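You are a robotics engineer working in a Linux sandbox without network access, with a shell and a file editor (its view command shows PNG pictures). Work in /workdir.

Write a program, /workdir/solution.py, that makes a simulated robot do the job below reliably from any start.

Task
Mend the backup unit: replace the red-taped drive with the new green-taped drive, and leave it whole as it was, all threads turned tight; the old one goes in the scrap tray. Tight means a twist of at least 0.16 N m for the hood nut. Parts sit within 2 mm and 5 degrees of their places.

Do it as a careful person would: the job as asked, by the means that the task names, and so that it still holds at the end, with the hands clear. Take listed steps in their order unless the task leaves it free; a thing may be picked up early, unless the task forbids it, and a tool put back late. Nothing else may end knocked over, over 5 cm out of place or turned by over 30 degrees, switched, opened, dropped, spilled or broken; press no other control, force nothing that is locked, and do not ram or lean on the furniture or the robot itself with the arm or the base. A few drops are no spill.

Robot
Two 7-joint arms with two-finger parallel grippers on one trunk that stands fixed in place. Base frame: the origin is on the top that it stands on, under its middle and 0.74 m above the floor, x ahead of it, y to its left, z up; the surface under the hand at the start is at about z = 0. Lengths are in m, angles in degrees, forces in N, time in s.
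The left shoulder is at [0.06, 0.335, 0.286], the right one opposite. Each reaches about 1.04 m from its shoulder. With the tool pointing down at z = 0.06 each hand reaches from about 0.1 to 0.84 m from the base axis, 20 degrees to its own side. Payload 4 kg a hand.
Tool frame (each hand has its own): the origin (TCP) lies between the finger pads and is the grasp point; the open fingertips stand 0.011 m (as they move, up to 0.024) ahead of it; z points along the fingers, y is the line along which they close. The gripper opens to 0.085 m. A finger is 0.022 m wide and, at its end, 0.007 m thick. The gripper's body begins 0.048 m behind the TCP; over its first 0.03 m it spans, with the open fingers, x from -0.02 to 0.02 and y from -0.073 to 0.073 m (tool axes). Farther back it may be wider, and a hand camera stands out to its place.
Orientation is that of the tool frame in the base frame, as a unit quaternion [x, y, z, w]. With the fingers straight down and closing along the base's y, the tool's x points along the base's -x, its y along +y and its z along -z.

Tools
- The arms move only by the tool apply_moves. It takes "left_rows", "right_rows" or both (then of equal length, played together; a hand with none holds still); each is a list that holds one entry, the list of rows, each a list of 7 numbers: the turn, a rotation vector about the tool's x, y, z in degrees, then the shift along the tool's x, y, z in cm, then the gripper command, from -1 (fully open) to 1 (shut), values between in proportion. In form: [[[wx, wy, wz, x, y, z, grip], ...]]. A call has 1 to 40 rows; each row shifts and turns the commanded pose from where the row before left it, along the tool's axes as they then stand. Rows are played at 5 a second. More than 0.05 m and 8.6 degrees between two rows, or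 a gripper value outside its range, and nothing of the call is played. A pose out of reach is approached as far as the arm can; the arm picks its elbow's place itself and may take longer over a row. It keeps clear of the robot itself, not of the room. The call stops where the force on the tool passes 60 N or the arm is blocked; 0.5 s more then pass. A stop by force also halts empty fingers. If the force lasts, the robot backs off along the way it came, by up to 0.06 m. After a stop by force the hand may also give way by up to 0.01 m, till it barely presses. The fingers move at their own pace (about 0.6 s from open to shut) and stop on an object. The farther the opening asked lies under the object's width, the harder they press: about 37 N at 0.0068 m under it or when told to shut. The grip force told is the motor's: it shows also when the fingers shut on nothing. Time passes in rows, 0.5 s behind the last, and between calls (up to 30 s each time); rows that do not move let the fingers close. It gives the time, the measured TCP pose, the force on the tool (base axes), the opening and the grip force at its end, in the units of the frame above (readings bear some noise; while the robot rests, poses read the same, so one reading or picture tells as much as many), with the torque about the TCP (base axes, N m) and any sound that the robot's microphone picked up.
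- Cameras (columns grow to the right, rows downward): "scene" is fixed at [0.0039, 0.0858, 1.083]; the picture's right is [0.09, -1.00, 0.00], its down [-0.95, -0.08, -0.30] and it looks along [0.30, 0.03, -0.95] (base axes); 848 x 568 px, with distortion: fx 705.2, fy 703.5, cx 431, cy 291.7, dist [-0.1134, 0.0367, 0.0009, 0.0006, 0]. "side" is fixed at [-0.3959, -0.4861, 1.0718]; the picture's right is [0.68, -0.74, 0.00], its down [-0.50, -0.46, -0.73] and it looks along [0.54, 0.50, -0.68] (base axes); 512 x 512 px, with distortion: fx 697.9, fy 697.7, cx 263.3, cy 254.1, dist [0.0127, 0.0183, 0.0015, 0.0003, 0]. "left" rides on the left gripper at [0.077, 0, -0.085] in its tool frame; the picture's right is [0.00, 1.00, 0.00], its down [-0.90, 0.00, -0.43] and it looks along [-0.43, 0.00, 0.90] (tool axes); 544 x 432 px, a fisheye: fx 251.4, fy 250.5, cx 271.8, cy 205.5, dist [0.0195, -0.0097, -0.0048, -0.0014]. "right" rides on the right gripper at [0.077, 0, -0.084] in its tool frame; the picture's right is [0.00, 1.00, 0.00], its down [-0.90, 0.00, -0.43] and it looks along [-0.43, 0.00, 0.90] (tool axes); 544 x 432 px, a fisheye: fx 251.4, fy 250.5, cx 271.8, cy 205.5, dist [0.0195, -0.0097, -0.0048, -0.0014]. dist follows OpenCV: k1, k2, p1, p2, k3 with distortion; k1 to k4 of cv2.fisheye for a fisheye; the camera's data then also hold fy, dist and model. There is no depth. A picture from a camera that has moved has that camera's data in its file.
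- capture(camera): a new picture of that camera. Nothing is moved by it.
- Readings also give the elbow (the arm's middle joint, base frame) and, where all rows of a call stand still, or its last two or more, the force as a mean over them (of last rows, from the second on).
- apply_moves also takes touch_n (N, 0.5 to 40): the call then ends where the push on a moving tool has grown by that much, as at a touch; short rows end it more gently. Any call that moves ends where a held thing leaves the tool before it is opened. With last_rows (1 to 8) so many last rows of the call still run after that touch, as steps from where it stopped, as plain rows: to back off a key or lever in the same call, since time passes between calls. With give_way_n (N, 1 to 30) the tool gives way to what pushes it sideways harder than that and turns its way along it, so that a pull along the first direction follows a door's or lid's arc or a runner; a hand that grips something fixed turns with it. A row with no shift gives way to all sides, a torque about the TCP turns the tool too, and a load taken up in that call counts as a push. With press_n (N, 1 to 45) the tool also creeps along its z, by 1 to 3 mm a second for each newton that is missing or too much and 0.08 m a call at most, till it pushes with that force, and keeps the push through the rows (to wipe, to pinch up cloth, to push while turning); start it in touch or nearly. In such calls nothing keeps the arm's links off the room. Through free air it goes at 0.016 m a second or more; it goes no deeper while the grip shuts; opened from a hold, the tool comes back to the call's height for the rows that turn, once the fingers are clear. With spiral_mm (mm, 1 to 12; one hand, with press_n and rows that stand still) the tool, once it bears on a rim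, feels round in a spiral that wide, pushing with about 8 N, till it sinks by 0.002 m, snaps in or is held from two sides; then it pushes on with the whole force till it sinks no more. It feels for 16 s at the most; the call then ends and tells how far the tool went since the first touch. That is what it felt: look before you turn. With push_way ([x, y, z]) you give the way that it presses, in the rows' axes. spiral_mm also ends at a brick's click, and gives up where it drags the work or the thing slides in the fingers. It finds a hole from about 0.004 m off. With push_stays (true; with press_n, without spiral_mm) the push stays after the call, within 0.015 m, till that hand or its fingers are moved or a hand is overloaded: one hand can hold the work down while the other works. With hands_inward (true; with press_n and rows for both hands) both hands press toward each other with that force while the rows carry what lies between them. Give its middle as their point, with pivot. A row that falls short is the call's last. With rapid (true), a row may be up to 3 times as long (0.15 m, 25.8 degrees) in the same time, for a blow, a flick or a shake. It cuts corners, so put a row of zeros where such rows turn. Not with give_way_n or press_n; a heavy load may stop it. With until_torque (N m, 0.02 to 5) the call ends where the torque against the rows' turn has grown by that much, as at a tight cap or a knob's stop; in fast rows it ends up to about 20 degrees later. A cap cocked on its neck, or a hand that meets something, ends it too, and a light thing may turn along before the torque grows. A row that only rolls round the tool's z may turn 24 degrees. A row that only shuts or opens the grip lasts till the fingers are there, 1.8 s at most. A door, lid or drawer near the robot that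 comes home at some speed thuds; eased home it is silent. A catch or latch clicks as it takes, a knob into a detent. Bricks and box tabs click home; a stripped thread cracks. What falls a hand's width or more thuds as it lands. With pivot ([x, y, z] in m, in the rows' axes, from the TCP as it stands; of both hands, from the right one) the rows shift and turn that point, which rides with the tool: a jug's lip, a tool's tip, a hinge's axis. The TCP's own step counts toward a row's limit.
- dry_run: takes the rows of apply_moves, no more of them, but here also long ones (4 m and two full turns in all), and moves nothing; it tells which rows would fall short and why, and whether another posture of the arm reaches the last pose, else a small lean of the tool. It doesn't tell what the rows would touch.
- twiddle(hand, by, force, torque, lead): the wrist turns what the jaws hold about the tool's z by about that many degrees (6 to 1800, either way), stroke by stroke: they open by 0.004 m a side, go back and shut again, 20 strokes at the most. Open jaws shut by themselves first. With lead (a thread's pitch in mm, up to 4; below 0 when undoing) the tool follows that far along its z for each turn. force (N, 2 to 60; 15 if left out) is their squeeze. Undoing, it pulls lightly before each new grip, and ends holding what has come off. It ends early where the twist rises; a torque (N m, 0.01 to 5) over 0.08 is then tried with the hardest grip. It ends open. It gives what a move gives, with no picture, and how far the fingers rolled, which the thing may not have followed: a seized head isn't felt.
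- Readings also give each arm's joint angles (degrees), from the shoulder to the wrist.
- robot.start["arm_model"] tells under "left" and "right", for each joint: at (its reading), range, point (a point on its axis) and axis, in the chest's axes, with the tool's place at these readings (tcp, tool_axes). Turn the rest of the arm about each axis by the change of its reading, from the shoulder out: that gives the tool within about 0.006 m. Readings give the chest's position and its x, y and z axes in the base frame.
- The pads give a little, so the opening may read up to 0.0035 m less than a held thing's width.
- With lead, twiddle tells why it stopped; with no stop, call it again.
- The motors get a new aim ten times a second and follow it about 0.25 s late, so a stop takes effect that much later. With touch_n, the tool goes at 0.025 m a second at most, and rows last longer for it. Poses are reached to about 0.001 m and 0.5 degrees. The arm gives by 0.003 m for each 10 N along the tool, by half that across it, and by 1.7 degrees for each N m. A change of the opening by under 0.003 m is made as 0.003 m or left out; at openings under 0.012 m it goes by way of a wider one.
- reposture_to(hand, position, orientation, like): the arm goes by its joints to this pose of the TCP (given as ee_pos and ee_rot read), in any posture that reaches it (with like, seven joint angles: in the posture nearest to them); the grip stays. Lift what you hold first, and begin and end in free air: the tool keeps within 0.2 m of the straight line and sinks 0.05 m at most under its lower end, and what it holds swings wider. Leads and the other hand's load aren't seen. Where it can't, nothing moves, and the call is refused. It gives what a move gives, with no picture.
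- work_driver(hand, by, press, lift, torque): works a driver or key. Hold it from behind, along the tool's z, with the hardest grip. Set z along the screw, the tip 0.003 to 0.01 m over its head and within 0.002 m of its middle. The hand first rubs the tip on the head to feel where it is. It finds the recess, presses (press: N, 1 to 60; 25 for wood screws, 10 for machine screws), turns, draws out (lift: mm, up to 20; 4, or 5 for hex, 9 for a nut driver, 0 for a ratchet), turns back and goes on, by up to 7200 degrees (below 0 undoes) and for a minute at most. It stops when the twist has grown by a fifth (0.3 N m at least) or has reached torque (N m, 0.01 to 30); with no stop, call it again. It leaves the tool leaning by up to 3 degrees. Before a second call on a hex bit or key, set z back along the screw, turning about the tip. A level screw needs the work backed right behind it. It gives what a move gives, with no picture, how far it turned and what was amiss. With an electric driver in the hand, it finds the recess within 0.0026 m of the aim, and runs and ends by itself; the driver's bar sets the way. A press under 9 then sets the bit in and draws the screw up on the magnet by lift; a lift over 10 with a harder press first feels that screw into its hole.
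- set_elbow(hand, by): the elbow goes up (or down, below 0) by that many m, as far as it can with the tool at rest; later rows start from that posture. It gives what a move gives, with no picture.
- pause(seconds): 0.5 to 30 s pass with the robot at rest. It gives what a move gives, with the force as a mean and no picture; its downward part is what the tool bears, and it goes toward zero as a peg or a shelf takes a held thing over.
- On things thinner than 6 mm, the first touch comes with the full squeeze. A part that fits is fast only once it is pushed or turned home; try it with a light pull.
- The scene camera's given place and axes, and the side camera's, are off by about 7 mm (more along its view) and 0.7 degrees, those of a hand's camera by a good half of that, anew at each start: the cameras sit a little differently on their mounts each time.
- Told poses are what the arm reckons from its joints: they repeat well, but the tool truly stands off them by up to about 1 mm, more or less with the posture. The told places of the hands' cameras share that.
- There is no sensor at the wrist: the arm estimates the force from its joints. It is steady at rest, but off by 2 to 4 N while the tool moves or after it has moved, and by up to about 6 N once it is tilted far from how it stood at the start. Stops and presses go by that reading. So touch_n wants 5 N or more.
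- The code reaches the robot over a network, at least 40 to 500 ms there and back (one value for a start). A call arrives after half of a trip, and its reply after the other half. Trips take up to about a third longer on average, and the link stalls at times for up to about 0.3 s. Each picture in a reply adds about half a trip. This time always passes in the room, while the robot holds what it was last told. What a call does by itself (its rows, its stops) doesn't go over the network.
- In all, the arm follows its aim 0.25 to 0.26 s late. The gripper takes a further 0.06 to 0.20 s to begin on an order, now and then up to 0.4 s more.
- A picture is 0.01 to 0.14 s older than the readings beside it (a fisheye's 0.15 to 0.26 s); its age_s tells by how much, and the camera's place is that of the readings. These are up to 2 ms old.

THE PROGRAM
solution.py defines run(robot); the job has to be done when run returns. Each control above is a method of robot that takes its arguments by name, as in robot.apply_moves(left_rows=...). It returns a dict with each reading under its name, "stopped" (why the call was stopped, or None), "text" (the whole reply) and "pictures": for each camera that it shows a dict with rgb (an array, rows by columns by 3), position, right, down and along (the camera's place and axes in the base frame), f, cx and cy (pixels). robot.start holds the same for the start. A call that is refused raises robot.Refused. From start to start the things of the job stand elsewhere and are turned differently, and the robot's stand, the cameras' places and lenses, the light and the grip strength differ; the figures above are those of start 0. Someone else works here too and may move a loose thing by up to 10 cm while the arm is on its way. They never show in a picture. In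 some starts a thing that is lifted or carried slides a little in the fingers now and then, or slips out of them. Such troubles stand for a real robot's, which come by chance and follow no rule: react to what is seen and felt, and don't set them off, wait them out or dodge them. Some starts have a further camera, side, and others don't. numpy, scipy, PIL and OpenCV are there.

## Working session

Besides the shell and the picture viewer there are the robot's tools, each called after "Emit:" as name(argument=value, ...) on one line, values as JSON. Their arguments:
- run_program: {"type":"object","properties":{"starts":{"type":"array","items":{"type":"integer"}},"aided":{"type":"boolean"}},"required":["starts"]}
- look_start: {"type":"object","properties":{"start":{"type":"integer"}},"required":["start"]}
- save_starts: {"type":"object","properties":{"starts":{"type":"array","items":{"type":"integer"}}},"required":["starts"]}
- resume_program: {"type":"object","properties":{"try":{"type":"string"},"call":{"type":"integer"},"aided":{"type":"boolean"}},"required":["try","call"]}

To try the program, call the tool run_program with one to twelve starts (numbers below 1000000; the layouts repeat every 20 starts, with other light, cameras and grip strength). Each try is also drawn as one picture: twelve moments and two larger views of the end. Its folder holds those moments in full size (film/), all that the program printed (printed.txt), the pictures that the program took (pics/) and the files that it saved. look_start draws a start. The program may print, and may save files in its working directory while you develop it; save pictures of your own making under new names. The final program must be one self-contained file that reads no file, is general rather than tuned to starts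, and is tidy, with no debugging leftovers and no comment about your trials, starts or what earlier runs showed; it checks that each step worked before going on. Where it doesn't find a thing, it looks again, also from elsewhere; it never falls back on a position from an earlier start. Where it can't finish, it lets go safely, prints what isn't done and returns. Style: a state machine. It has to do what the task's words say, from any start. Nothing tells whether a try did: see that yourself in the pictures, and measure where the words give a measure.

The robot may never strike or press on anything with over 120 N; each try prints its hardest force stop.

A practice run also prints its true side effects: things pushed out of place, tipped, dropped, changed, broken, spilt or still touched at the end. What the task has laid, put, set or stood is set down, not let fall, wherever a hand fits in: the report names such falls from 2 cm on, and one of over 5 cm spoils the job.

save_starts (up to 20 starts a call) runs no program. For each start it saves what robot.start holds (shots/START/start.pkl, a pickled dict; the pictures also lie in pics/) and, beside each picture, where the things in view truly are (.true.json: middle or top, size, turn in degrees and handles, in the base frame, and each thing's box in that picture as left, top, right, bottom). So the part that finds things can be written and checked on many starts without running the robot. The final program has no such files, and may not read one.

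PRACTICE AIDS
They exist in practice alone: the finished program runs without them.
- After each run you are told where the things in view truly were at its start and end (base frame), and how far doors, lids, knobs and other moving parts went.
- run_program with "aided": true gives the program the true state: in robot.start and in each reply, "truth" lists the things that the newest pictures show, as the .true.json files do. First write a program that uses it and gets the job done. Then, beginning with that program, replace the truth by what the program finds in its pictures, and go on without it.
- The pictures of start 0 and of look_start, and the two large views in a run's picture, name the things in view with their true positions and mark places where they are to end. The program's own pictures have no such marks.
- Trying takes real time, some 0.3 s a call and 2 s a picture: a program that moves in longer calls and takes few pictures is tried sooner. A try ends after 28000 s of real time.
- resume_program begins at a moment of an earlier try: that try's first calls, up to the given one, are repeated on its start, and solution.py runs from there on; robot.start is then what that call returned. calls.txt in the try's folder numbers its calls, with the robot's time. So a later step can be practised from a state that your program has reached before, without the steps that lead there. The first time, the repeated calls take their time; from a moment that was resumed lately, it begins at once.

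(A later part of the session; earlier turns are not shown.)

```bash
cd /workdir && cat src/e_bench.py
```

```text
# ---------------------------------------------------------------- finding and handling the parts

CLEARANCE = 18 * MM
AMPLE, SNUG = 10 * MM, 0.3 * MM  # room round the hand
APPROACH = 45 * MM
SURVEY_HEIGHT = 0.30
RESTING = spread(4, 4, 0.4, 0.3, 0.3, 4)
KNOWN = spread(1, 1, 2, 0.5, 0.5, 1)
ANYHOW = spread(6, 6, 6, 12, 12, 12)
JUST_GRIPPED = spread(2, 0.3, 0.6, 0.3, 1, 0.4)
CARRIED = spread(0.4, 0.2, 4, 0.3, 1.5, 0.3)
SWUNG = spread(3, 0.3, 4, 0.5, 12, 0.5)
GOOD_FIT = 0.55


class Part:
    """A loose thing: where it was last seen, where it belongs, and where it is to wait."""

    def __init__(self, name, model, grips=()):
        self.name, self.model, self.grips = name, model, grips
        self.pose = self.seat = self.spot = None
        self.lost = False

    def middle(self):
        return self.model.middle_at(self.pose)

    def offset(self, pose):
        """Level distance, height and tilt from a pose."""
        way = self.middle() - self.model.middle_at(pose)
        tilt = min(lean(inverse(pose) @ self.pose @ twin) for twin in self.model.twins)
        return np.hypot(*way[:2]), way[2], tilt


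class Hold:
    """A grip on a part with the camera on one side, and the tool pose that takes it."""

    def __init__(self, part, grip, twin, side):
        self.part, self.grip = part, grip
        self.in_hand = inverse(grip.tool @ turn('z', side))
        self.tool = part.pose @ twin @ inverse(self.in_hand)

    def tool_for(self, goal):
        return goal @ inverse(self.in_hand)

    def room(self, tool, obstacles):
        """The least gap to the obstacles while the hand comes and shuts, or opens and goes."""
        open_hand = hand_boxes(self.grip.opening)
        swept = open_hand + open_hand.at(shift(z=-APPROACH / 2)) + hand_boxes(self.grip.width + 3 * MM)
        return swept.at(tool).gap(obstacles)


class Bench:
    """What is known of the work place, and the skills of looking, taking and laying down."""

    def __init__(self, arm):
        self.arm = arm
        self.unit = self.board = self.holder = self.hold = None
        self.fence = self.shunned = NOTHING
        self.nuts = [Part(f'{which} hood nut', NUT, NUT_GRIPS) for which in ('right', 'left')]
        self.hood, self.bar = Part('hood', HOOD, HOOD_GRIPS), Part('retaining bar', BAR, BAR_GRIPS)
        self.old_drive = Part('red-taped drive', OLD_DRIVE, DRIVE_GRIPS)
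        self.new_drive = Part('green-taped drive', NEW_DRIVE, DRIVE_GRIPS)
        self.tray = Part('scrap tray', TRAY)
        self.parts = [self.tray, self.hood, self.bar, self.old_drive, self.new_drive, *self.nuts]

    # ---- what is in the way

    def others(self, part):
        held = self.hold and self.hold.part
        return [other for other in self.parts if other.pose is not None and other not in (part, held)]

    def solids(self, but=None):
        boxes = NOTHING if self.unit is None else CASE.at(self.unit)
        if self.holder is not None:
            boxes += HOLDER.at(self.holder)
        return sum((part.model.boxes.at(part.pose) for part in self.others(but)), boxes)

    def obstacles(self, but=None):
        return self.solids(but) + (NOTHING if self.unit is None else DRIVE_ROW.at(self.unit))

    def hand(self):
        """The hand with what it holds, in the tool frame."""
        if self.hold:
            return hand_boxes(self.hold.grip.width) + self.hold.part.model.boxes.at(self.hold.in_hand)
        return hand_boxes(self.arm.asked_opening) + hand_boxes(self.arm.opening)

    def clear_above(self, tool):
        """The pose, raised until the hand and its load are clear of everything."""
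        hand, obstacles = self.hand(), self.obstacles()
        while hand.at(tool).gap(obstacles) < CLEARANCE or hand.at(tool).bottom() < BOARD_TOP + CLEARANCE:
            tool = raised(tool, 4 * MM)
        return tool

    def travel(self, target):
        """Go up, across at the lowest height that is clear, and down to the target."""
        hand, obstacles, start = self.hand(), self.obstacles() + self.fence, self.arm.aim
        for height in np.arange(max(start[2, 3], target[2, 3]), 0.45, 10 * MM):
            up, over = raised(start, height - start[2, 3]), raised(target, height - target[2, 3])
            across = [pose for pose in self.arm.path([up, over], 12 * MM) if pose[2, 3] > height - 1e-6]
            if all(stretch(pose) > NEAREST - 5 * MM and hand.at(pose).gap(obstacles) > CLEARANCE - 3 * MM
                   and hand.at(pose).bottom() > BOARD_TOP + CLEARANCE - 3 * MM for pose in across):
                break
        corners = [pose for pose, end in ((up, start), (over, target)) if pose[2, 3] > end[2, 3] + MM]
        self.arm.go(*[pose for pose in (*corners, target) for _ in range(2)])

    # ---- looking

    def look(self, subject=None):
        """A picture in which all that may hide the subject is masked."""
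        view = self.arm.look()
        hand = hand_boxes(self.arm.opening) if self.hold and self.hold.part is subject else self.hand()
        view.mask(self.solids(subject) + hand.at(view.carrier))
        self.notice_changes(view, subject)
        return view

    def look_at(self, point, subject=None, swing=0, height=None, back=30 * MM):
        """Take a picture of a point from above, with the camera swung round from its usual side."""
        if not self.hold:
            self.arm.asked_opening = FULL_OPENING
        height = height or max(point[2] + 75 * MM, 0.12)
        tool = upright(point[0], point[1], height, 90 + swing) @ FINGERS_DOWN @ shift(x=-back)
        if subject is not None and subject.lost:
            tool = raised(tool, max(0.0, 0.16 - height))
        tool, hand = within_reach(tool), self.hand()
        while hand.at(tool).gap(self.fence) < CLEARANCE:
            tool = shift(*5 * MM * self.board.inward(tool[:3, 3])) @ tool
        self.travel(within_reach(self.clear_above(tool)))
        return self.look(subject)

    def notice_changes(self, view, subject):
        """Mark as lost the things in whose place the bare board shows."""
        for part in self.others(subject):
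            if np.linalg.norm(part.middle() - view.origin) < 0.32 and not self.on_unit(part):
                seen, bare = view.bare(placed(part.pose, part.model.points[part.model.weights > 0]))
                if seen.mean() > 0.2 and bare.sum() > 0.75 * seen.sum():
                    part.lost = True

    def on_unit(self, part):
        return CASE.at(self.unit).covers(part.middle()[None])[0]

    def top_of(self, part, pose):
        return np.r_[part.model.middle_at(pose)[:2], part.model.boxes.at(pose).corners()[:, 2].max()]

    def find(self, part, width=RESTING):
        """Measure a part from two sides where it should be; if it is not there, search for it."""
        if part.pose is not None and not part.lost:
            views = [self.look_at(self.top_of(part, part.pose), part, back=back) for back in (0.095, 0.005)]
            pose, quality = refine(part.model, part.pose, views, width)
            if quality > GOOD_FIT:
                part.pose = pose
                return
        self.search(part)

    def still_there(self, part):
        """Look once more from where the hand is; in doubt, find the part anew and come back."""
        planned, ready, opening = part.pose, self.arm.aim, self.arm.asked_opening
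        if refine(part.model, planned, [self.look(part)], KNOWN)[1] < 0.45:
            self.find(part)
            if part.offset(planned)[0] > 3 * MM:
                return False
            self.arm.asked_opening = opening
            self.travel(ready)
        return True

    def lookouts(self, hint):
        """Places to look down on, with the camera's swing: the hint, then all over and around the board."""
        low, high = self.board.low, self.board.high
        grid = [(x, y, BOARD_TOP) for x in np.linspace(low[0], high[0], 5) for y in np.linspace(low[1], high[1], 3)]
        points = sorted(placed(self.unit, np.array(grid)), key=lambda point: np.linalg.norm(point - hint))
        return [(hint, 0), (hint, -110), *zip(points, itertools.cycle((0, -70, 50)))]

    def search(self, part, hint=None):
        if hint is None:
            hint = self.unit[:3, 3] if part.pose is None else part.middle()
        part.lost, views, tried = True, [], []
        for point, swing in self.lookouts(hint):
            views.append(self.look_at(point, part, swing, SURVEY_HEIGHT))
            found = self.candidates(part, views[-1:], views[-3:])
            for pose, quality in found:
                middle = part.model.middle_at(pose)
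                if (quality > max(0.3, found[0][1] - 0.15)
                        and all(np.linalg.norm(middle - other) > 15 * MM for other in tried)):
                    tried.append(middle)
                    if self.examine(part, pose):
                        return
        raise Mishap(f'the {part.name} is not to be found')

    def ground(self, point):
        """The height of the table, the board or the tray's floor under a point."""
        level = 0.0 if self.board.overhang(point[None])[0] else BOARD_TOP
        in_tray = self.tray.pose is not None and TRAY.boxes.at(self.tray.pose).covers(point[None])[0]
        return self.tray.pose[2, 3] + TRAY_FLOOR if in_tray else level

    def ledges(self, part):
        """The higher levels on which a part may lie, each with the boxes whose extent it has."""
        ledges = [(level, CASE.at(self.unit)) for level in (BAY_FLOOR, HOOD_SEAT, BAR_SEAT)]
        if self.hood in self.others(part):
            ledges.append((self.hood.pose[2, 3] + NUT_SEAT - HOOD_SEAT, HOOD.boxes.at(self.hood.pose)))
        return ledges

    def at_rest(self, part, pose):
        """The pose nearest to this one in which a part rests flat on something."""
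        middle = part.model.middle_at(pose)
        levels = [BOARD_TOP if part is self.tray else self.ground(middle)]
        levels += [level for level, boxes in self.ledges(part) if boxes.covers(middle[None])[0]]
        return settled(part.model, pose, levels)

    def plausible(self, part, pose):
        """Whether the part would lie on something, and is not its like taken for it."""
        boxes = part.model.boxes.at(pose)
        return (boxes.bottom() > -8 * MM and boxes.gap(self.obstacles(part) + self.board.boxes) < 10 * MM
                and all(boxes.gap(other.model.boxes.at(other.pose)) > -5 * MM
                        for other in self.others(part) if other.grips is part.grips))

    def propped(self, part, pose):
        """Whether a part could lean in this pose, on another thing or over the board's edge."""
        boxes = part.model.boxes.at(pose)
        return boxes.gap(self.obstacles(part)) < 5 * MM or self.board.overhang(boxes.corners()).any()

    def candidates(self, part, sources, views, near=None):
        """Poses of a part that the pictures suggest, with their quality, the best first."""
        model = part.model
        poses = guesses(model, sources, BOARD_TOP)
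        for level, boxes in self.ledges(part):
            higher = guesses(model, sources, level)
            poses = np.r_[poses, higher[boxes.covers(model.middle_at(higher))]]
        middles = model.middle_at(poses)
        keep = self.board.surrounds(middles)
        for other in self.others(part):
            if other.grips is part.grips:
                keep &= np.linalg.norm(middles - other.middle(), axis=1) > 18 * MM
        if near is not None:
            keep &= np.linalg.norm(middles - model.middle_at(near), axis=1) < 40 * MM
        starts = best_apart(model, poses[keep], views, 5) + ([] if near is None else [near])
        found = []
        for start in starts:
            leaning, quality = refine(model, start, views, ANYHOW)
            fits = [refine(model, self.at_rest(part, pose), views, RESTING) for pose in (start, leaning)]
            if self.propped(part, leaning):
                fits.append((leaning, quality - 0.1))
            found += [fit for fit in fits if self.plausible(part, fit[0])]
        return sorted(found, key=lambda fit: -fit[1])

    def examine(self, part, pose):
        """Look at a candidate closely from two sides, and take it for the part if it fits well."""
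        top = self.top_of(part, pose)
        views = [self.look_at(top, part, swing, top[2] + 0.1, back) for swing, back in ((-90, 0.0), (0, 30 * MM))]
        found = self.candidates(part, views, views, near=pose)
        if found and found[0][1] > GOOD_FIT:
            part.pose, part.lost = found[0][0], False
        return not part.lost

    def gauge(self, width):
        """Measure how the held part lies in the hand. Gives its pose."""
        part = self.hold.part
        view = self.look(part)
        pose, quality = refine(part.model, view.carrier @ self.hold.in_hand, [view], width)
        if quality > 0.4:
            self.hold.in_hand = inverse(view.carrier) @ pose
        part.pose = view.carrier @ self.hold.in_hand
        return part.pose

    # ---- planning

    def spots(self, part, near, rests=(np.eye(4),)):
        """Poses on bare board in which a part is clear of the rest, the nearest first."""
        taken = self.obstacles(part) + self.shunned
        for other in self.parts:
            if other is not part and other.spot is not None:
                taken += other.model.boxes.at(other.spot)
        options = []
        for rest, angle in itertools.product(rests, (0, -90, 90, 180)):
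            pose = part.model.resting(rest, heading(self.unit) + angle, 0.0)
            outline = self.board.places[:, None] + part.model.boxes.at(pose).corners()
            for place in self.board.places[self.board.room_at(outline).min(1) > 13 * MM]:
                options.append((np.linalg.norm(place[:2] - near[:2]) + abs(angle) * 0.3 * MM, place, pose))
        for _, place, pose in sorted(options, key=lambda option: option[0]):
            if part.model.boxes.at(shift(*place) @ pose).gap(taken) > CLEARANCE:
                yield shift(*place) @ pose

    def holds(self, part, top_only):
        """All ways in which the hand can take a part as it lies, each with its cost."""
        obstacles, holds = self.obstacles(part), []
        for (rank, grip), twin, side in itertools.product(enumerate(part.grips), part.model.twins, (0, 180)):
            hold = Hold(part, grip, twin, side)
            if (top_only and not grip.from_top) or not in_reach(hold.tool) or abs(hold.tool[2, 1]) > 0.45:
                continue
            room = hold.room(hold.tool, obstacles)
            if min(room, hold.room(hold.tool, self.board.boxes) + MM) > SNUG:
                outside = self.board.overhang(hand_boxes(grip.opening).at(hold.tool).corners()).max()
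                cost = (0.05 * rank + abs(wrapped(facing(hold.tool) - 90)) / 180 + 5 * abs(hold.tool[2, 1])
                        + 8 * max(outside - 0.04, 0) - 100 * min(room, 5 * MM))
                holds.append((cost, hold))
        return holds

    def plan(self, part, goals, room, top_only=False):
        """The easiest hold that brings a part to the first goal that can be reached, and that goal."""
        holds = [(0, self.hold)] if self.hold else self.holds(part, top_only)
        obstacles = self.obstacles(part) + (self.fence if room > SNUG else NOTHING)
        for goal in goals if holds else ():
            options = []
            for cost, hold in holds:
                tool = hold.tool_for(goal)
                if (in_reach(tool) and in_reach(raised(tool, 50 * MM)) and abs(tool[2, 1]) < 0.1
                        and hold.room(tool, obstacles) > room and hold.room(tool, self.board.boxes) > -MM):
                    options.append((cost + abs(wrapped(facing(tool) - 90)) / 90, hold))
            if options:
                return min(options, key=lambda option: option[0])[1], goal
        return None

    # ---- handling

    def hover(self, hold):
        self.arm.asked_opening = hold.grip.opening
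        self.travel(hold.tool @ shift(z=-APPROACH))

    def approach(self, hold):
        """From where they hover, bring the open fingers round a part."""
        if self.arm.feel(hold.tool, STEADY) and np.linalg.norm(self.arm.pose[:3, 3] - hold.tool[:3, 3]) > 3 * MM:
            raise Mishap(f'the fingers met something on their way to the {hold.part.name}')
        self.arm.settle(hold.tool)

    def check_grip(self, hold):
        if abs(self.arm.opening - hold.grip.width) > 4.5 * MM:
            raise Mishap(f'the fingers do not hold the {hold.part.name}')
        self.hold = hold

    def take(self, hold):
        self.hover(hold)
        if not self.still_there(hold.part):
            raise Mishap(f'the {hold.part.name} has been moved')
        self.approach(hold)
        self.arm.open_to(0.0)
        self.check_grip(hold)
        self.gauge(JUST_GRIPPED)

    def lift(self):
        """Draw the held part straight up, slowly at first, until it is clear."""
        self.arm.go(raised(self.arm.aim, 14 * MM), stride=STEADY)
        self.check_grip(self.hold)

    def release(self, opening=None):
        part, opening = self.hold.part, opening or self.hold.grip.opening
        part.pose, self.hold = self.arm.pose @ self.hold.in_hand, None
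        self.arm.open_to(opening)

    def withdraw(self):
        self.arm.go(self.arm.aim @ shift(z=-APPROACH), stride=3 * STEADY)

    def touch_down(self, tool):
        """Lower the held part until it stands, which should be with the tool at this pose."""
        part = self.hold.part
        if self.arm.feel(raised(tool, 10 * MM), STEADY):
            self.shunned += part.model.boxes.at(tool @ self.hold.in_hand)
            raise Mishap(f'something is in the way of the {part.name}')
        if not self.arm.feel(raised(tool, -10 * MM)):
            raise Mishap(f'the {part.name} did not come to rest')

    def set_down(self, goal):
        """Carry the held part to a resting pose, lower it until it touches, and let go."""
        hold = self.hold
        self.travel(raised(hold.tool_for(goal), 30 * MM))
        self.check_grip(hold)
        self.gauge(CARRIED if hold.grip.from_top else SWUNG)
        self.touch_down(hold.tool_for(goal))
        self.release()
        hold.part.pose = shift(*hold.part.middle()[:2] - hold.part.model.middle_at(goal)[:2]) @ goal
        self.withdraw()

    def move_to_board(self, part):
        """Stand a part on bare board, or else lay it where it is easier to take."""
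        near = part.middle() if part.spot is None else part.spot[:3, 3]
        plan = (self.plan(part, self.spots(part, near), AMPLE)
                or self.plan(part, self.spots(part, near), 2 * MM)
                or self.plan(part, self.spots(part, self.board.roomiest(), part.model.rests[1:3]), AMPLE))
        if not plan:
            raise Mishap(f'there is no way to move the {part.name}')
        hold, goal = plan
        if not self.hold:
            self.take(hold)
        self.lift()
        self.set_down(goal)
        self.find(part)

    def fetch(self, part, goals, top_only):
        """Take a part so that it can go to one of the goals, setting it right first if need be."""
        self.find(part)
        for _ in range(3):
            plan = self.plan(part, goals, SNUG, top_only)
            if plan:
                self.take(plan[0])
                self.lift()
                return plan[1]
            self.move_to_board(part)
        raise Mishap(f'the {part.name} cannot be taken the right way')

    def fit(self, part, entry, home):
        """Put a part on its seat; it meets its guides at entry above that, and is in below home."""
        self.fetch(part, [part.seat], top_only=True)
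        for _ in range(3):
            self.travel(self.clear_above(self.hold.tool_for(part.seat)))
            self.check_grip(self.hold)
            self.gauge(CARRIED)
            tool = self.hold.tool_for(part.seat)
            if not self.arm.feel(raised(tool, entry + 4 * MM), STEADY):
                self.arm.settle(raised(tool, entry + 3 * MM))
            if self.sink(tool, home):
                self.release()
                return
        raise Mishap(f'the {part.name} does not go in')

    def sink(self, tool, home):
        """Lower the held part, feeling round if it stands on an edge. Tells whether it got home."""
        for last_chance in (False, True):
            lowest = raised(self.arm.aim, tool[2, 3] - 5 * MM - self.arm.aim[2, 3])
            self.arm.feel(lowest, STEADY if self.arm.aim[2, 3] > tool[2, 3] + 30 * MM else GENTLE)
            if self.gauge(CARRIED)[2, 3] - self.hold.part.seat[2, 3] < home:
                return True
            if not last_chance:
                self.arm.press(10, rows=5, spiral_mm=4)
        return False
```

```bash
cd /workdir && cat src/f_job.py; cat mk.sh; cat dev/drops.py; cat ed.py
```

```text
# ---------------------------------------------------------------- the job

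THREAD_PITCH = 0.8  # mm
THREAD_LENGTH = 5 * MM
ON_STUD = spread(1, 1, 3, 0, 0, 0)
TIGHT, FIRM = 0.19, 0.3  # N m: the twist that has to be felt, and the one that is tried for on top
PLUG_PUSH = (30, 42)  # N
ATTEMPTS = 5
CALIBRATION_LOOKS = (  # camera swing, height, and how far the tool stands back from the unit's middle
    (0, 0.20, 0.045), (-45, 0.19, 0.04), (-85, 0.19, 0.03), (-85, 0.28, 0.0), (0, 0.19, 0.085),
    (0, 0.19, 0.0), (45, 0.19, 0.04), (85, 0.19, 0.03), (85, 0.28, 0.0))


class State(Enum):
    GET_READY = auto()
    FIND_UNIT = auto()
    CALIBRATE_CAMERA = auto()
    SURVEY_BOARD = auto()
    REMOVE_RIGHT_NUT = auto()
    REMOVE_LEFT_NUT = auto()
    REMOVE_HOOD = auto()
    REMOVE_BAR = auto()
    SCRAP_OLD_DRIVE = auto()
    FIT_NEW_DRIVE = auto()
    FIT_BAR = auto()
    FIT_HOOD = auto()
    FIT_LEFT_NUT = auto()
    FIT_RIGHT_NUT = auto()
    CHECK_RESULT = auto()
    DONE = auto()
    RECOVER = auto()


class Job:
    """The state machine. Each state has a method of its name, which raises Mishap unless it worked."""

    def __init__(self, robot):
        self.robot = robot
        self.arm = Arm(robot, 'right')
        self.bench = Bench(self.arm)
        self.views = []

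    def run(self):
        step = state = State.GET_READY
        failures = dict.fromkeys(State, 0)
        while state is not State.DONE and failures[step] < ATTEMPTS:
            try:
                getattr(self, state.name.lower())()
            except (Mishap, self.robot.Refused) as mishap:
                print(f'{self.words(state)}: {mishap}')
                failures[step] += 1
                state = State.RECOVER
            else:
                if state is not State.RECOVER:
                    step = State(step.value + 1)
                state = State.RECOVER if any(part.lost for part in self.bench.parts) else step
        self.leave()
        left = [self.words(State(number)) for number in range(step.value, State.DONE.value)]
        print('Not done: ' + ', '.join(left) if left else 'The backup unit is mended.')

    @staticmethod
    def words(state):
        return state.name.lower().replace('_', ' ')

    # ---- getting to know the place

    def get_ready(self):
        """Swing the left arm out to the side, and lift the right one above everything."""
        idle = Arm(self.robot, 'left')
        high = raised(idle.pose, max(0.0, 0.36 - idle.pose[2, 3]))
        rest = upright(*SHOULDERS['left'][:2], 0.4, 70) @ shift(x=0.44) @ FINGERS_DOWN
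        idle.go(high, rest @ turn('z', bearing(high, 'left') - facing(high)))
        self.arm.go(raised(self.arm.aim, max(0.0, SURVEY_HEIGHT + 0.02 - self.arm.aim[2, 3])))

    def board_middle(self):
        """Roughly where the fixed cameras see the teal board."""
        ticks = np.arange(-0.8, 0.8, 0.01)
        grid = np.dstack(np.meshgrid(ticks[ticks > 0.05], ticks, BOARD_TOP)).reshape(-1, 3)
        teal = np.zeros(len(grid), bool)
        for name in {'scene', 'side'} & set(self.robot.start['pictures']):
            picture = self.robot.capture(camera=name)['pictures'][name]
            teal |= View(picture, np.eye(4), told_camera(picture)).bare(grid)[1]
        return np.median(grid[teal], axis=0) if teal.any() else self.arm.pose[:3, 3]

    def find_unit(self):
        middle = self.board_middle()
        for x, y in ((0, 0), (-0.08, -0.15), (-0.08, 0.15), (0.1, 0.15), (0.1, -0.15), (0, -0.35), (0, 0.35)):
            view = self.bench.look_at(middle + [x, y, 0], height=SURVEY_HEIGHT + 0.02, back=0.05)
            if not self.views:
                self.arm.order(self.robot.set_elbow, by=0.3)
            self.views.append(view)
            for guess in best_apart(CLOSED_UNIT, guesses(CLOSED_UNIT, [view], 0.0), [view], 4):
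                pose, quality = refine(CLOSED_UNIT, guess, [view], spread(5, 5, 6, 0, 0, 6))
                if quality > 0.62:
                    self.place_unit(upright(*pose[:2, 3], 0, wrapped(2 * heading(pose), 180) / 2))
                    return
        raise Mishap('the backup unit is not in sight')

    def place_unit(self, unit, closed=True):
        """Take note of the unit's pose, and of the seats that go with it."""
        bench = self.bench
        if bench.new_drive.seat is not None:
            bench.new_drive.seat = unit @ inverse(bench.unit) @ bench.new_drive.seat
        bench.unit = unit
        bench.hood.seat, bench.bar.seat = raised(unit, HOOD_SEAT), raised(unit, BAR_SEAT)
        for nut, side in zip(bench.nuts, (-1, 1)):
            nut.seat = unit @ shift(side * STUD_X, 0, NUT_SEAT)
        for part in (bench.hood, *bench.nuts) if closed else ():
            part.pose = part.seat

    def calibrate_camera(self):
        """Learn how the camera truly sits on the hand from looks at the two nuts."""
        bench, arm, sightings, miss = self.bench, self.arm, [], np.inf
        for swing, height, back in CALIBRATION_LOOKS:
            view = bench.look_at(bench.unit[:3, 3], swing=swing, height=height, back=back)
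            view.mask(hand_boxes(arm.opening).at(view.carrier))
            self.views.append(view)
            sightings += nut_sightings(bench.unit, view)
            if sightings:
                arm.mount, unit, miss = calibrated(arm.told_mount, bench.unit, sightings)
                self.place_unit(unit)
        if len(sightings) < 8 or miss > 0.6:
            raise Mishap('the looks at the unit do not agree')

    def survey_board(self):
        """Map the board, find the tray and the new drive, and choose where the parts will wait."""
        bench = self.bench
        for along in (0.12, -0.05, -0.22):
            self.views.append(bench.look_at(placed(bench.unit, np.array([[along, -0.07, 0]]))[0], height=SURVEY_HEIGHT))
        for view in self.views:
            view.frame = view.carrier @ self.arm.mount
        bench.board = Board(bench.unit, self.views)
        bench.fence = bench.board.fence
        for part in (bench.tray, bench.new_drive):
            bench.search(part, self.arm.pose[:3, 3] * [1, 1, 0])
        bench.holder = raised(bench.new_drive.pose, -bench.new_drive.pose[2, 3])
        bench.new_drive.spot = bench.new_drive.pose
        for part in (bench.hood, bench.bar, *bench.nuts):
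            handy = (spot for spare in (35 * MM, 10 * MM) for spot in bench.spots(part, part.seat[:3, 3])
                     if self.handy(part, spot, spare))
            part.spot = next(handy, None)
        bench.new_drive.spot = None

    def handy(self, part, spot, spare):
        """Whether the hand has ample room, and reach to spare, to leave a part at a spot."""
        grip = part.grips[0]
        tool = spot @ grip.tool
        taken = sum((other.model.boxes.at(other.spot) for other in self.bench.parts if other.spot is not None),
                    self.bench.obstacles(part) + self.bench.fence)
        return in_reach(tool, spare) and hand_boxes(grip.opening).at(tool).gap(taken) > AMPLE + MM

    # ---- taking apart

    def put_aside(self, part):
        bench = self.bench
        if bench.hold or not self.stands_aside(part):
            bench.move_to_board(part)
        if not self.stands_aside(part):
            raise Mishap(f'the {part.name} does not stand aside')
        part.spot = None

    def stands_aside(self, part):
        bench, boxes = self.bench, part.model.boxes.at(part.pose)
        return (abs(boxes.bottom() - BOARD_TOP) < 3 * MM and part.offset(shift(*part.pose[:3, 3]))[2] < 10
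                and boxes.gap(CASE.at(bench.unit)) > 10 * MM and bench.board.overhang(boxes.corners()).max() == 0)

    def remove_nut(self, nut):
        bench = self.bench
        bench.find(nut, ON_STUD)
        if nut.offset(nut.seat)[0] < 4 * MM:
            self.unscrew(nut)
        self.put_aside(nut)

    def reach_round(self, nut, height):
        """Bring the open fingers round a nut on its stud, as for a nut that high above its seat."""
        nut.pose = raised(nut.seat, height)
        hold = Hold(nut, NUT_GRIPS[0], np.eye(4), 0)
        self.bench.hover(hold)
        self.bench.approach(hold)
        return hold

    def twist(self, tool, by, torque):
        """Set the tool back on the stud's axis, then turn the nut. Gives the reason why that stopped."""
        self.arm.settle(upright(*tool[:3, 3], facing(self.arm.aim)) @ FINGERS_DOWN)
        return self.arm.order(self.robot.twiddle, by=by, force=37, torque=torque,
                              lead=THREAD_PITCH if by > 0 else -THREAD_PITCH)

    def unscrew(self, nut):
        first = np.clip(nut.offset(nut.seat)[1], 0, THREAD_LENGTH)
        hold = self.reach_round(nut, first)
        for turns in range(0, 12, 2):
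            risen = min(turns * THREAD_PITCH * MM, THREAD_LENGTH - first)
            if 'come off' in self.twist(raised(hold.tool, risen), -720, 2 * FIRM):
                self.arm.asked_opening = 0.0
                self.bench.check_grip(hold)
                self.arm.open_to(0.0)
                self.bench.gauge(CARRIED)
                return
        raise Mishap(f'the {nut.name} does not come off')

    def remove_right_nut(self):
        self.remove_nut(self.bench.nuts[0])

    def remove_left_nut(self):
        self.remove_nut(self.bench.nuts[1])

    def remove_hood(self):
        self.bench.find(self.bench.hood)
        self.put_aside(self.bench.hood)

    def remove_bar(self):
        bar = self.bench.bar
        if bar.pose is None:
            bar.pose = bar.seat
        self.bench.find(bar)
        self.put_aside(bar)

    def measure_case(self):
        """Measure the open case anew, by its rim."""
        bench = self.bench
        views = [bench.look_at(bench.unit[:3, 3], swing=swing, height=0.2) for swing in (-90, 0)]
        for view in views:
            view.mask(bench.obstacles() + bench.hand().at(view.carrier))
        pose, quality = refine(RIM, bench.unit, views, spread(1.5, 1.5, 0.5, 0, 0, 1))
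        if quality > GOOD_FIT:
            self.place_unit(upright(*pose[:2, 3], 0, heading(pose)), closed=False)

    def tray_floor(self):
        tray = self.bench.tray.pose
        return upright(*tray[:2, 3], BOARD_TOP + TRAY_FLOOR, heading(tray))

    def in_tray(self):
        corners = OLD_DRIVE.boxes.at(inverse(self.tray_floor()) @ self.bench.old_drive.pose).corners()
        return (np.abs(corners) < TRAY.boxes.corners().max(0)).all()

    def scrap_old_drive(self):
        bench, drive = self.bench, self.bench.old_drive
        bench.find(bench.tray)
        if drive.pose is None:
            self.measure_case()
            bench.search(drive)
            if abs(drive.pose[2, 3] - BAY_FLOOR) > 3 * MM or lean(drive.pose) > 3:
                drive.pose = None
                raise Mishap('the red-taped drive is not seen in its bay')
            bench.new_drive.seat = upright(*drive.pose[:2, 3], BAY_FLOOR,
                                           heading(bench.unit) + 90 * round(wrapped(heading(drive.pose) - heading(bench.unit)) / 90))
        else:
            bench.find(drive)
        if self.in_tray():
            return
        holds = bench.holds(drive, top_only=True) if lean(drive.pose) < 30 else []
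        if holds:
            bench.take(min(holds, key=lambda option: option[0])[1])
            bench.lift()
            self.tip_into_tray()
        else:
            goals = [self.tray_floor() @ OLD_DRIVE.resting(rest, angle, 0.0)
                     for angle in (0, 180) for rest in OLD_DRIVE.rests[1:3]]
            bench.set_down(bench.fetch(drive, goals, top_only=False))
        bench.find(bench.tray)
        bench.find(drive, spread(10, 8, 0.5, 0.5, 0.5, 8))
        if not self.in_tray():
            raise Mishap('the red-taped drive does not lie in the tray')

    def tipping_arcs(self):
        """Ways to stand the held drive's foot in the tray and let it turn in the fingers until it lies.

        Each is a list of tool poses, with the pose in which the drive ends.
        """
        hold = self.bench.hold
        tips = placed(inverse(hold.in_hand), fingertip(hold.grip.width) * UP[None])[0, 2]
        pinch = np.array([[0, 0, (tips + DRIVE_LENGTH) / 2]])
        pinch_in_hand = placed(hold.in_hand, pinch)[0]
        for last_lean, side, way in itertools.product((0, 22, 35), (0, 180), (0, 180)):
            foot = self.tray_floor() @ turn('z', way) @ shift(x=DRIVE_LENGTH / 2)
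            arc = []
            for share in np.linspace(0, 1, 18):
                drive = foot @ turn('y', -22 - 58 * share) @ shift(x=5 * MM)
                tool = foot @ turn('y', -22 - (last_lean - 22) * share) @ FINGERS_DOWN @ turn('z', side)
                tool[:3, 3] = placed(drive, pinch)[0] - rotated(tool, pinch_in_hand)
                arc.append(tool)
            lying = foot @ turn('y', -90) @ shift(x=5 * MM)
            yield arc, lying @ turn('z', 0 if (arc[0] @ hold.in_hand)[:3, 1] @ foot[:3, 1] > 0 else 180)

    def tip_into_tray(self):
        bench, arm = self.bench, self.arm
        bench.travel(bench.clear_above(arm.aim))
        bench.gauge(CARRIED)
        obstacles, hand = bench.obstacles(), hand_boxes(79 * MM)
        arcs = [(arc, lying) for arc, lying in self.tipping_arcs()
                if all(in_reach(tool) and hand.at(tool).gap(obstacles) > -MM for tool in arc)]
        if not arcs:
            raise Mishap('there is no room to lay the drive in the tray')
        arc, lying = min(arcs, key=lambda option: abs(wrapped(facing(option[0][0]) - 90)) // 60)
        bench.travel(raised(arc[0], APPROACH))
        bench.check_grip(bench.hold)
        if not bench.still_there(bench.tray):
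            return self.tip_into_tray()
        bench.touch_down(arc[0])
        early = arm.pose[2, 3] - arc[0][2, 3]
        arm.go(*[raised(tool, early * (1 - share)) for tool, share in zip(arc, np.linspace(0, 1, len(arc)))])
        bench.release(79 * MM)
        bench.old_drive.pose = lying
        bench.withdraw()

    # ---- putting together

    def seated(self, part, height=1.5 * MM):
        aside, above, tilt = part.offset(part.seat)
        return aside < 2 * MM and above < height and tilt < 4

    def fit(self, part, entry, home):
        """Fit a part unless it is found on its seat already."""
        bench = self.bench
        if part.offset(part.seat)[0] < 4 * MM:
            bench.find(part, KNOWN)
            if self.seated(part, home):
                return
        bench.fit(part, entry, home)
        bench.withdraw()
        bench.find(part, KNOWN)
        if not self.seated(part, home):
            raise Mishap(f'the {part.name} is not on its seat')

    def fit_new_drive(self):
        bench, arm, drive = self.bench, self.arm, self.bench.new_drive
        self.fit(drive, entry=66 * MM, home=5 * MM)
        on_top = drive.seat @ Grip(0, DRIVE_LENGTH / MM, 0, 0, 0).tool
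        on_top = on_top @ turn('z', 0 if abs(wrapped(facing(on_top) - 90)) < 90 else 180)
        arm.asked_opening = 0.0
        bench.travel(raised(on_top, CLEARANCE))
        if not arm.feel(raised(on_top, -4 * MM)):
            raise Mishap('the fingers did not meet the top of the drive')
        for force in PLUG_PUSH:
            if not arm.heard('snap'):
                arm.press(force, rows=6)
        bench.withdraw()
        bench.find(drive, KNOWN)
        if not self.seated(drive):
            raise Mishap('the new drive is not home')

    def fit_bar(self):
        self.measure_case()
        self.fit(self.bench.bar, entry=STUD_TOP - BAR_SEAT, home=2.5 * MM)

    def fit_hood(self):
        self.fit(self.bench.hood, entry=14 * MM, home=2.5 * MM)

    def tighten(self, tool):
        """Run a nut down. Tells whether it is tight; weak fingers may slip before it is firm."""
        for _ in range(6):
            if 'rose to the torque' in self.twist(tool, 720, TIGHT):
                self.twist(tool, 45, FIRM)
                if 'rose to the torque' in self.twist(tool, 90, TIGHT):
                    return True
        return False

    def fit_nut(self, nut):
        bench = self.bench
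        self.fit(nut, entry=STUD_TOP - NUT_SEAT, home=8.5 * MM)
        hold = self.reach_round(nut, 2 * MM)
        tight = self.tighten(hold.tool)
        self.arm.open_to(hold.grip.opening)
        bench.withdraw()
        nut.pose = nut.seat
        bench.find(nut, ON_STUD)
        if not (tight and self.seated(nut, 2 * MM)):
            raise Mishap(f'the {nut.name} is not tight')

    def fit_left_nut(self):
        self.fit_nut(self.bench.nuts[1])

    def fit_right_nut(self):
        self.fit_nut(self.bench.nuts[0])

    def check_result(self):
        """The old drive has to lie in the tray still."""
        self.scrap_old_drive()

    # ---- after a mishap

    def recover(self):
        """Empty the hand safely, then find whatever is not known to be in its place."""
        bench, arm = self.bench, self.arm
        if bench.hold and abs(arm.opening - bench.hold.grip.width) > 4.5 * MM:
            part, bench.hold = bench.hold.part, None
            part.pose, part.lost = shift(*arm.pose[:2, 3]), True
        if bench.hold:
            bench.gauge(SWUNG)
            bench.move_to_board(bench.hold.part)
        elif bench.board is not None:
            bench.withdraw()
        for part in bench.parts:
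            if part.lost:
                bench.search(part)

    def leave(self):
        """Put down what is still held, and take the hand clear."""
        arm = self.arm
        for move in (lambda: self.bench.hold and arm.feel(raised(arm.aim, -arm.aim[2, 3]), STEADY),
                     lambda: arm.open_to(min(arm.opening + 15 * MM, FULL_OPENING)),
                     lambda: arm.go(within_reach(raised(arm.aim, max(0.0, SURVEY_HEIGHT - arm.aim[2, 3]))))):
            try:
                move()
            except (Mishap, self.robot.Refused) as mishap:
                print(f'leaving: {mishap}')


def run(robot):
    Job(robot).run()
#!/bin/bash
# mk.sh final -> clean file; mk.sh [extra dev files] -> with the logging wrapper
cd /workdir
if [ "$1" = final ]; then cat src/[a-f]_*.py > solution.py; else cat src/[a-f]_*.py dev/wrap.py "$@" > solution.py; fi
python3 -c "import solution"
def DEV(job, spy, hook):
    """Lets parts go in mid carry, to practise the recoveries."""
    rng = np.random.default_rng(int(spy.start['pictures']['scene']['rgb'].astype(np.int64).sum()))
    b, arm = job.bench, job.arm
    S = dict(armed=False, state='', done=set())
    for st in State:
        if st not in (State.DONE, State.RECOVER): hook(job, st.name.lower(), before=lambda st=st: S.update(state=st.name))
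    def arm_it():
        S['armed'] = S['state'] not in S['done'] and rng.random() < CHANCE.get(S['state'], 0.5)
        S['done'].add(S['state']); S['skip'] = rng.integers(0, 2) if S['state'] == 'SCRAP_OLD_DRIVE' else 0
    hook(b, 'lift', after=lambda r: arm_it())
    play = arm.play
    def dropping(rows, **options):
        if S['armed'] and b.hold and not options and len(rows) >= 4:
            if S['skip']:
                S['skip'] -= 1; return play(rows)
            S['armed'] = False
            k = int(rng.integers(1, min(len(rows), 34) - 1)); g = 1 - 2 * min(b.hold.grip.width + 0.012, 0.085) / 0.085
            play(rows[:k] + [r[:6] + [g] for r in rows[k:k + 3]] + [[0] * 6 + [g]] * 2 + [[0] * 6 + [1]] * 4)
            arm.aim = arm.pose
            log('  DROP', b.hold.part.name, fm(arm.pose))
            raise Mishap('DROPPED')
        return play(rows, **options)
    arm.play = dropping
    job.tighten = lambda tool: True
    seated = job.seated
    job.seated = lambda part, height=1.5 * MM: seated(part, 8.5 * MM if part in b.nuts else height)
CHANCE = dict(SCRAP_OLD_DRIVE=0.7, FIT_NEW_DRIVE=0.8, REMOVE_RIGHT_NUT=0.4, REMOVE_LEFT_NUT=0.4, FIT_LEFT_NUT=0.6, FIT_RIGHT_NUT=0.6)
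def sub(f, old, new, count=1):
    f = '/workdir/' + f; s = open(f).read()
    assert old in s, (f, old[:70])
    open(f, 'w').write(s.replace(old, new) if count == 0 else s.replace(old, new, count))
def between(f, start, end, new):
    f = '/workdir/' + f; s = open(f).read()
    i = s.index(start); j = s.index(end, i + 1) if end else len(s)
    open(f, 'w').write(s[:i] + new + s[j:])
A, B, C, D, E, F = ['src/' + n + '.py' for n in 'a_geometry b_models c_vision d_arm e_bench f_job'.split()]
```

```bash
cd /workdir && cat dev/wrap.py; cat dev/kin.py; cat dev/t7.py; cat lg.py; cat dev/off.py; ls runs | tail -15
```

```text
# ======== development wrapper (never part of the final file)
import pickle, sys, time, traceback, builtins
_LOG = None
def log(*a):
    builtins.print(*a, file=_LOG, flush=True)
def fm(p):
    return '(%.1f %.1f %.1f h%.1f l%.1f)' % (*(p[:3, 3] * 1000), heading(p), lean(p))
def p_near(o, s): return s.job.bench.tray.pose is not None and np.linalg.norm(s.job.bench.tray.pose[:2, 3] - o['right_ee_pos'][:2]) < 0.06 and o['right_ee_pos'][2] < 0.1
class Spy:
    def __init__(s, robot):
        s.r = robot; s.start = robot.start; s.Refused = robot.Refused; s.n = 0; s.calls = 0; s.t = 0; s.truth = {}; s.job = None; s.last = robot.start
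    def __getattr__(s, name):
        def call(**k):
            s.calls += 1
            o = getattr(s.r, name)(**k)
            s.things = o.get('truth', getattr(s, 'things', []))
            if name == 'capture':
                s.n += 1
                if k['camera'] == 'right' and s.job:
                    pickle.dump(dict(pictures=o['pictures'], truth=o.get('truth', []), pose=s.job.arm.pose, mount=s.job.arm.mount, told=s.job.arm.told_mount, opening=s.job.arm.opening), open('p%03d.pkl' % s.n, 'wb'))
                return o
            if name == 'dry_run': return o
            s.t = o['t']
            extra = [l[:230] for l in o['text'].split('\n') if not l.startswith(('left_', 'right_', 'chest', 't:', 'head', 'left joints', 'right joints', 'strokes'))]
            if s.job and s.job.bench.old_drive.pose is not None and p_near(o, s): extra.append(str([(t['centre'], t['yaw'], t['tilt']) for t in s.things if t['name'] == 'red-taped drive']))
            opts = {a: b for a, b in k.items() if not a.endswith('rows') and a != 'hand'}
            p = np.array(o['right_ee_pos']) * 1000; F = o['right_ft_force']
            log(f"    #{s.calls} t{s.t:.0f} {name[:5]} {opts or ''} p=({p[0]:.1f} {p[1]:.1f} {p[2]:.1f}) w={o['right_grip_width']*1000:.1f}/{o['right_grip_force']:.0f} F=({F[0]:.0f} {F[1]:.0f} {F[2]:.0f}) j7={o['right_joint angles'][6]:.0f} {' | '.join(extra)}")
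            return o
        return call
NAMES = {'right hood nut': 'hood nut', 'left hood nut': 'hood nut', 'hood': 'black hood', 'retaining bar': 'bar'}
def vs_truth(spy, part):
    if part.pose is None: return 'None'
    m = part.middle(); n = NAMES.get(part.name, part.name)
    c = [t for t in getattr(spy, 'things', []) if n in t['name'] and 'centre' in t]
    s = fm(part.pose)
    if c:
        t = min(c, key=lambda t: np.linalg.norm(m - t['centre']))
        s += ' err=(%.1f %.1f %.1f) true yaw %s tilt %s' % (*((m - t['centre']) * 1000), t.get('yaw'), t.get('tilt'))
    return s
_plain_run = run
def run(robot):
    global _LOG, refine, print
    _LOG = open('log.txt', 'w'); spy = Spy(robot); job = Job(spy); spy.job = job
    plain_refine = refine; Q = []
    def refine(model, pose, views, width):
        r = plain_refine(model, pose, views, width); Q.append(r[1]); return r
    def print(*a):
        log('!!', f't{spy.t:.0f}', *a); builtins.print(f't{spy.t:.0f}', *a)
    def hook(obj, name, after=None, before=None):
        f = getattr(obj, name)
        def g(*a, **k):
            if before: before(*a)
            r = f(*a, **k)
            if after: after(r, *a)
            return r
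        setattr(obj, name, g)
    b = job.bench
    for st in State:
        if st is not State.DONE: hook(job, st.name.lower(), before=lambda st=st: log('==', st.name, f't{spy.t:.0f} #{spy.calls}', [p.name for p in b.parts if p.lost] or ''))
    hook(b, 'find', lambda r, p, *a: log(f'  find p{spy.n}', p.name, 'q=%.2f' % Q[-1], vs_truth(spy, p)))
    hook(b, 'search', lambda r, p, *a: log(f'  searched p{spy.n}', p.name, vs_truth(spy, p)), lambda p, *a: log(f'  SEARCH p{spy.n}', p.name, 'q=%.2f' % Q[-1]))
    hook(b, 'candidates', lambda r, p, *a: log(f'   cands p{spy.n}', [(fm(x), round(float(q), 2)) for x, q in r[:3]]))
    hook(b, 'gauge', lambda r, *a: log(f'  gauge p{spy.n}', 'q=%.2f' % Q[-1], 'in hand', fm(FINGERS_DOWN @ b.hold.in_hand), vs_truth(spy, b.hold.part)))
    hook(b, 'still_there', lambda r, p: log(f'  there p{spy.n}', p.name, 'q=%.2f' % Q[-1], r, vs_truth(spy, p)))
    hook(b, 'take', before=lambda h: log('  take', h.part.name, h.part.grips.index(h.grip), fm(h.tool)))
    hook(job, 'place_unit', lambda r, u, *a: log('  unit', fm(u), 'q=%.2f' % Q[-1]) if b.board is not None else None)
    hook(job, 'calibrate_camera', lambda r: log('  unit', fm(b.unit)))
    hook(job, 'survey_board', lambda r: log('  board', b.board.low, b.board.high, [(p.name, fm(p.spot)) for p in b.parts if p.spot is not None]))
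    if 'DEV' in globals(): DEV(job, spy, hook)
    try:
        job.run()
    except Exception:
        log(traceback.format_exc()); builtins.print("CRASH", traceback.format_exc().splitlines()[-1][:150])
import numpy as np, pickle
from scipy.spatial.transform import Rotation as Rot
from scipy.optimize import least_squares
s=pickle.load(open('/workdir/shots/0/start.pkl','rb'))
def fk(h,q):
    m=s['arm_model'][h]; R=np.eye(3); t=np.zeros(3); pts=[]
    for a,p,ax,qq in zip(m['at'],m['point'],m['axis'],q):
        p=np.array(p); pts.append(R@p+t)
        Ri=Rot.from_rotvec(np.array(ax)/np.linalg.norm(ax)*np.radians(qq-a)).as_matrix()
        t=t+R@(p-Ri@p); R=R@Ri
    c=np.array(s['chest position'])
    return R@np.array(m['tcp'])+t+c, R@np.array(m['tool_axes']).T, np.array(pts)+c
def ik(h,p,R,q0,w=0.002):
    m=s['arm_model'][h]; lo,hi=np.array(m['range']).T
    def f(q):
        a,b,_=fk(h,q)
        return np.r_[(a-p)*1000,(Rot.from_matrix(b)*R.inv()).as_rotvec(degrees=True)*3,w*(q-q0)]
    r=least_squares(f,np.clip(q0,lo+1,hi-1),bounds=(lo,hi)); return r.x,np.abs(r.fun[:6]).max()
if __name__=='__main__':
    def down(yaw=0.0, tilt=0.0):
        return Rot.from_euler('z', yaw, degrees=True) * Rot.from_quat([0, 1, 0, 0]) * Rot.from_euler('y', tilt, degrees=True)
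    np.set_printoptions(precision=2,suppress=True,linewidth=150)
    print(fk('right',[23.7, 46.6, -69.2, 88.5, 43.9, 76.3, 171.8])[:2])
    for p in [(0.29,0.266,0.22),(0.29,0.2,0.3),(0.24,-0.016,0.16),(0.42,0.25,0.08),(0.42,0.3,0.15),(0.42,-0.1,0.03),(0.275,-0.235,0.12),(0.325,-0.285,0.12)]:
        q,e=ik('right',np.array(p),down(-90),np.array([50,30,0,80,0,70,50.]))
        print(p,q,round(e,2),fk('right',q)[2][3])
    for tilt in (-65,65):
      for p in [(0.325,-0.325,0.05),(0.275,-0.275,0.05),(0.325,-0.125,0.05)]:
        q,e=ik('right',np.array(p),down(-90,tilt),np.array([0,30,0,100,0,70,0.]))
        print(tilt,down(-90,tilt).as_matrix()[:,2],p,q,round(e,2),fk('right',q)[2][3])
# parking on synthetic layouts
exec(open('/workdir/dev/off.py').read())
class FakeArm:
    opening=asked_opening=FULL_OPENING
def make(cx,cy,tray=(35,-285,90)):
    job=Job.__new__(Job); job.arm=FakeArm(); b=job.bench=Bench(job.arm)
    job.place_unit(upright(cx,cy,0,90))
    b.tray.pose=upright(cx+tray[0]*MM,cy+tray[1]*MM,BOARD_TOP,tray[2]); b.new_drive.pose=upright(cx+.035,cy-.15,BOARD_TOP,90)
    b.holder=raised(b.new_drive.pose,-BOARD_TOP)
    class V:
        paints=np.zeros((2,1,len(PAINTS))); paints[1,0,0]=1
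        def bare(s,P):
            ok=(P[...,0]>cx-.085)&(P[...,0]<cx+.195)&(abs(P[...,1]-cy)<.38)
            S=b.solids()
            for f,h in zip(S.frames,S.halves):
                l=placed(inverse(f),P); ok&=~(np.abs(l[...,:2])<h[:2]+.003).all(-1)
            return ok,ok
    b.board=Board(b.unit,[V()]); b.fence=b.board.fence
    return job
def park(job):
    b=job.bench; b.new_drive.spot=b.new_drive.pose
    for part in (b.hood,b.bar,*b.nuts):
        part.spot=next((spot for spare in (35*MM,10*MM) for spot in b.spots(part,part.seat[:3,3]) if job.handy(part,spot,spare)),None)
    b.new_drive.spot=None
if __name__=='__main__':
  for cx in (.24,.29):
    for cy in (0,.05,.1,.15,.2):
      for tray in ((35,-285,90),)+(((-2,-242,9),) if cy==.15 else ()):
        job=make(cx,cy,tray); t=time.time(); park(job); b=job.bench
        print(cx,cy,'%.1fs'%(time.time()-t),[None if p.spot is None else '%d %d h%d'%(*((p.spot[:2,3]-[cx,cy])*1000),heading(p.spot)) for p in (b.hood,b.bar,*b.nuts)])
import sys,re
# lg.py run start from_t to_t [calls]
L=open(f'/workdir/runs/{sys.argv[1]}_start{sys.argv[2]}/log.txt').read().split('\n'); t=0; a,b=int(sys.argv[3]),int(sys.argv[4]); calls=len(sys.argv)>5
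for l in L:
    m=re.search(r'(?:#\d+|!!|== \w+) t(\d+)',l)
    if m: t=int(m[1])
    if a<=t<=b and (calls or not l.startswith('    #')):
        l=l.replace('apply ','').replace("{'touch_n': 7.0}",'T').replace('right hand out of reach, approached as far as the arm can','OOR').replace(' (right hand): the force on the tool changed by as much as was asked; the commanded pose now lies',' TOUCH').replace('-taped drive','').replace(' (1 is at the shoulder)','').replace("'",'')
        print(re.sub(r'(\d)\.\d\b(?!\d)',r'\1',l.strip())[:170] if not calls or not l.startswith('    #') else re.sub(r'(\d)\.\d\b(?!\d)',r'\1',l.strip())[:150])
import pickle,glob,time,sys
exec(''.join(open(f).read() for f in sorted(glob.glob('/workdir/src/[a-f]_*.py'))))
np.set_printoptions(precision=2,suppress=True,linewidth=170)
def fm(p): return '(%.1f %.1f %.1f h%.1f l%.1f)' % (*(p[:3, 3] * 1000), heading(p), lean(p))
def load(f, solids=NOTHING):
    o=pickle.load(open(f,'rb')); p=o['pictures']['right']
    C=told_camera(p)@inverse(o['told']); C[:3,3]=o['pose'][:3,3]
    v=View(p,C,o['mount']); v.mask(solids+hand_boxes(o['opening']).at(C)); v.truth=o['truth']; return v
def draw(v,model,pose,k=3,reach=1.5e-3,pad=25):
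    im=cv2.resize(v.picture['rgb'][:,:,::-1].copy(),None,fx=k,fy=k,interpolation=cv2.INTER_CUBIC); P=[]
    for f in model.faces:
        g=f.at(pose)
        if f.sharp and g.normal@normalised(v.origin-g.middle)>0.22:
            for q,s in zip(v.project(g.rim),v.lookup(g.rim)[2]):
                cv2.circle(im,tuple(np.rint((q+.5)*k-.5).astype(int)),1,(255,0,255) if s else (255,0,0),-1); P.append(q)
    for q in find_edges(model,pose,v,reach)[1]: cv2.circle(im,tuple(np.rint((q+.5)*k-.5).astype(int)),1,(0,255,0),-1)
    P=np.array(P); a=np.maximum((P.min(0)-pad)*k,0).astype(int); b=((P.max(0)+pad)*k).astype(int)
    return im[a[1]:b[1],a[0]:b[0]]
def sheet(L,f='a.png'):
    h=max(i.shape[0] for i in L); cv2.imwrite(f,np.hstack([cv2.copyMakeBorder(i,0,h-i.shape[0],0,4,0) for i in L]))
019_start54
019_start58
020_start58
021_start60
021_start61
021_start62
021_start66
021_start67
021_start69
021_start72
021_start73
021_start74
021_start75
021_start76
021_start78
```

```bash
cd /workdir && grep -h "out of reach\|fell short\|falls short" runs/021_*/log.txt | cut -c1-260 | sort | uniq -c | sort -rn | head -12; grep -h "did not get there" runs/021_*/printed.txt | sort | uniq -c
```

```text
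      2 !! t794 recover: the arm did not get there (out of reach)
      2 !! t786 recover: the arm did not get there (out of reach)
      2 !! t658 recover: the arm did not get there (out of reach)
      1 !! t999 fit new drive: the arm did not get there (out of reach)
      1 !! t985 fit new drive: the arm did not get there (out of reach)
      1 !! t970 fit new drive: the arm did not get there (out of reach)
      1 !! t913 fit new drive: the arm did not get there (out of reach)
      1 !! t898 fit new drive: the arm did not get there (out of reach)
      1 !! t884 fit new drive: the arm did not get there (out of reach)
      1 !! t881 fit new drive: the arm did not get there (out of reach)
      1 !! t864 fit new drive: the arm did not get there (out of reach)
      1 !! t848 fit new drive: the arm did not get there (out of reach)
      1 t1014 fit new drive: the arm did not get there (out of reach)
      1 t657 remove hood: the arm did not get there (out of reach)
      2 t658 recover: the arm did not get there (out of reach)
      1 t659 recover: the arm did not get there (out of reach)
      1 t781 fit new drive: the arm did not get there (out of reach)
      1 t784 recover: the arm did not get there (out of reach)
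      2 t786 recover: the arm did not get there (out of reach)
      1 t793 recover: the arm did not get there (out of reach)
      2 t794 recover: the arm did not get there (out of reach)
      1 t831 fit new drive: the arm did not get there (out of reach)
      1 t848 fit new drive: the arm did not get there (out of reach)
      1 t864 fit new drive: the arm did not get there (out of reach)
      1 t881 fit new drive: the arm did not get there (out of reach)
      1 t884 fit new drive: the arm did not get there (out of reach)
      1 t898 fit new drive: the arm did not get there (out of reach)
      1 t913 fit new drive: the arm did not get there (out of reach)
      1 t970 fit new drive: the arm did not get there (out of reach)
      1 t985 fit new drive: the arm did not get there (out of reach)
      1 t999 fit new drive: the arm did not get there (out of reach)
```

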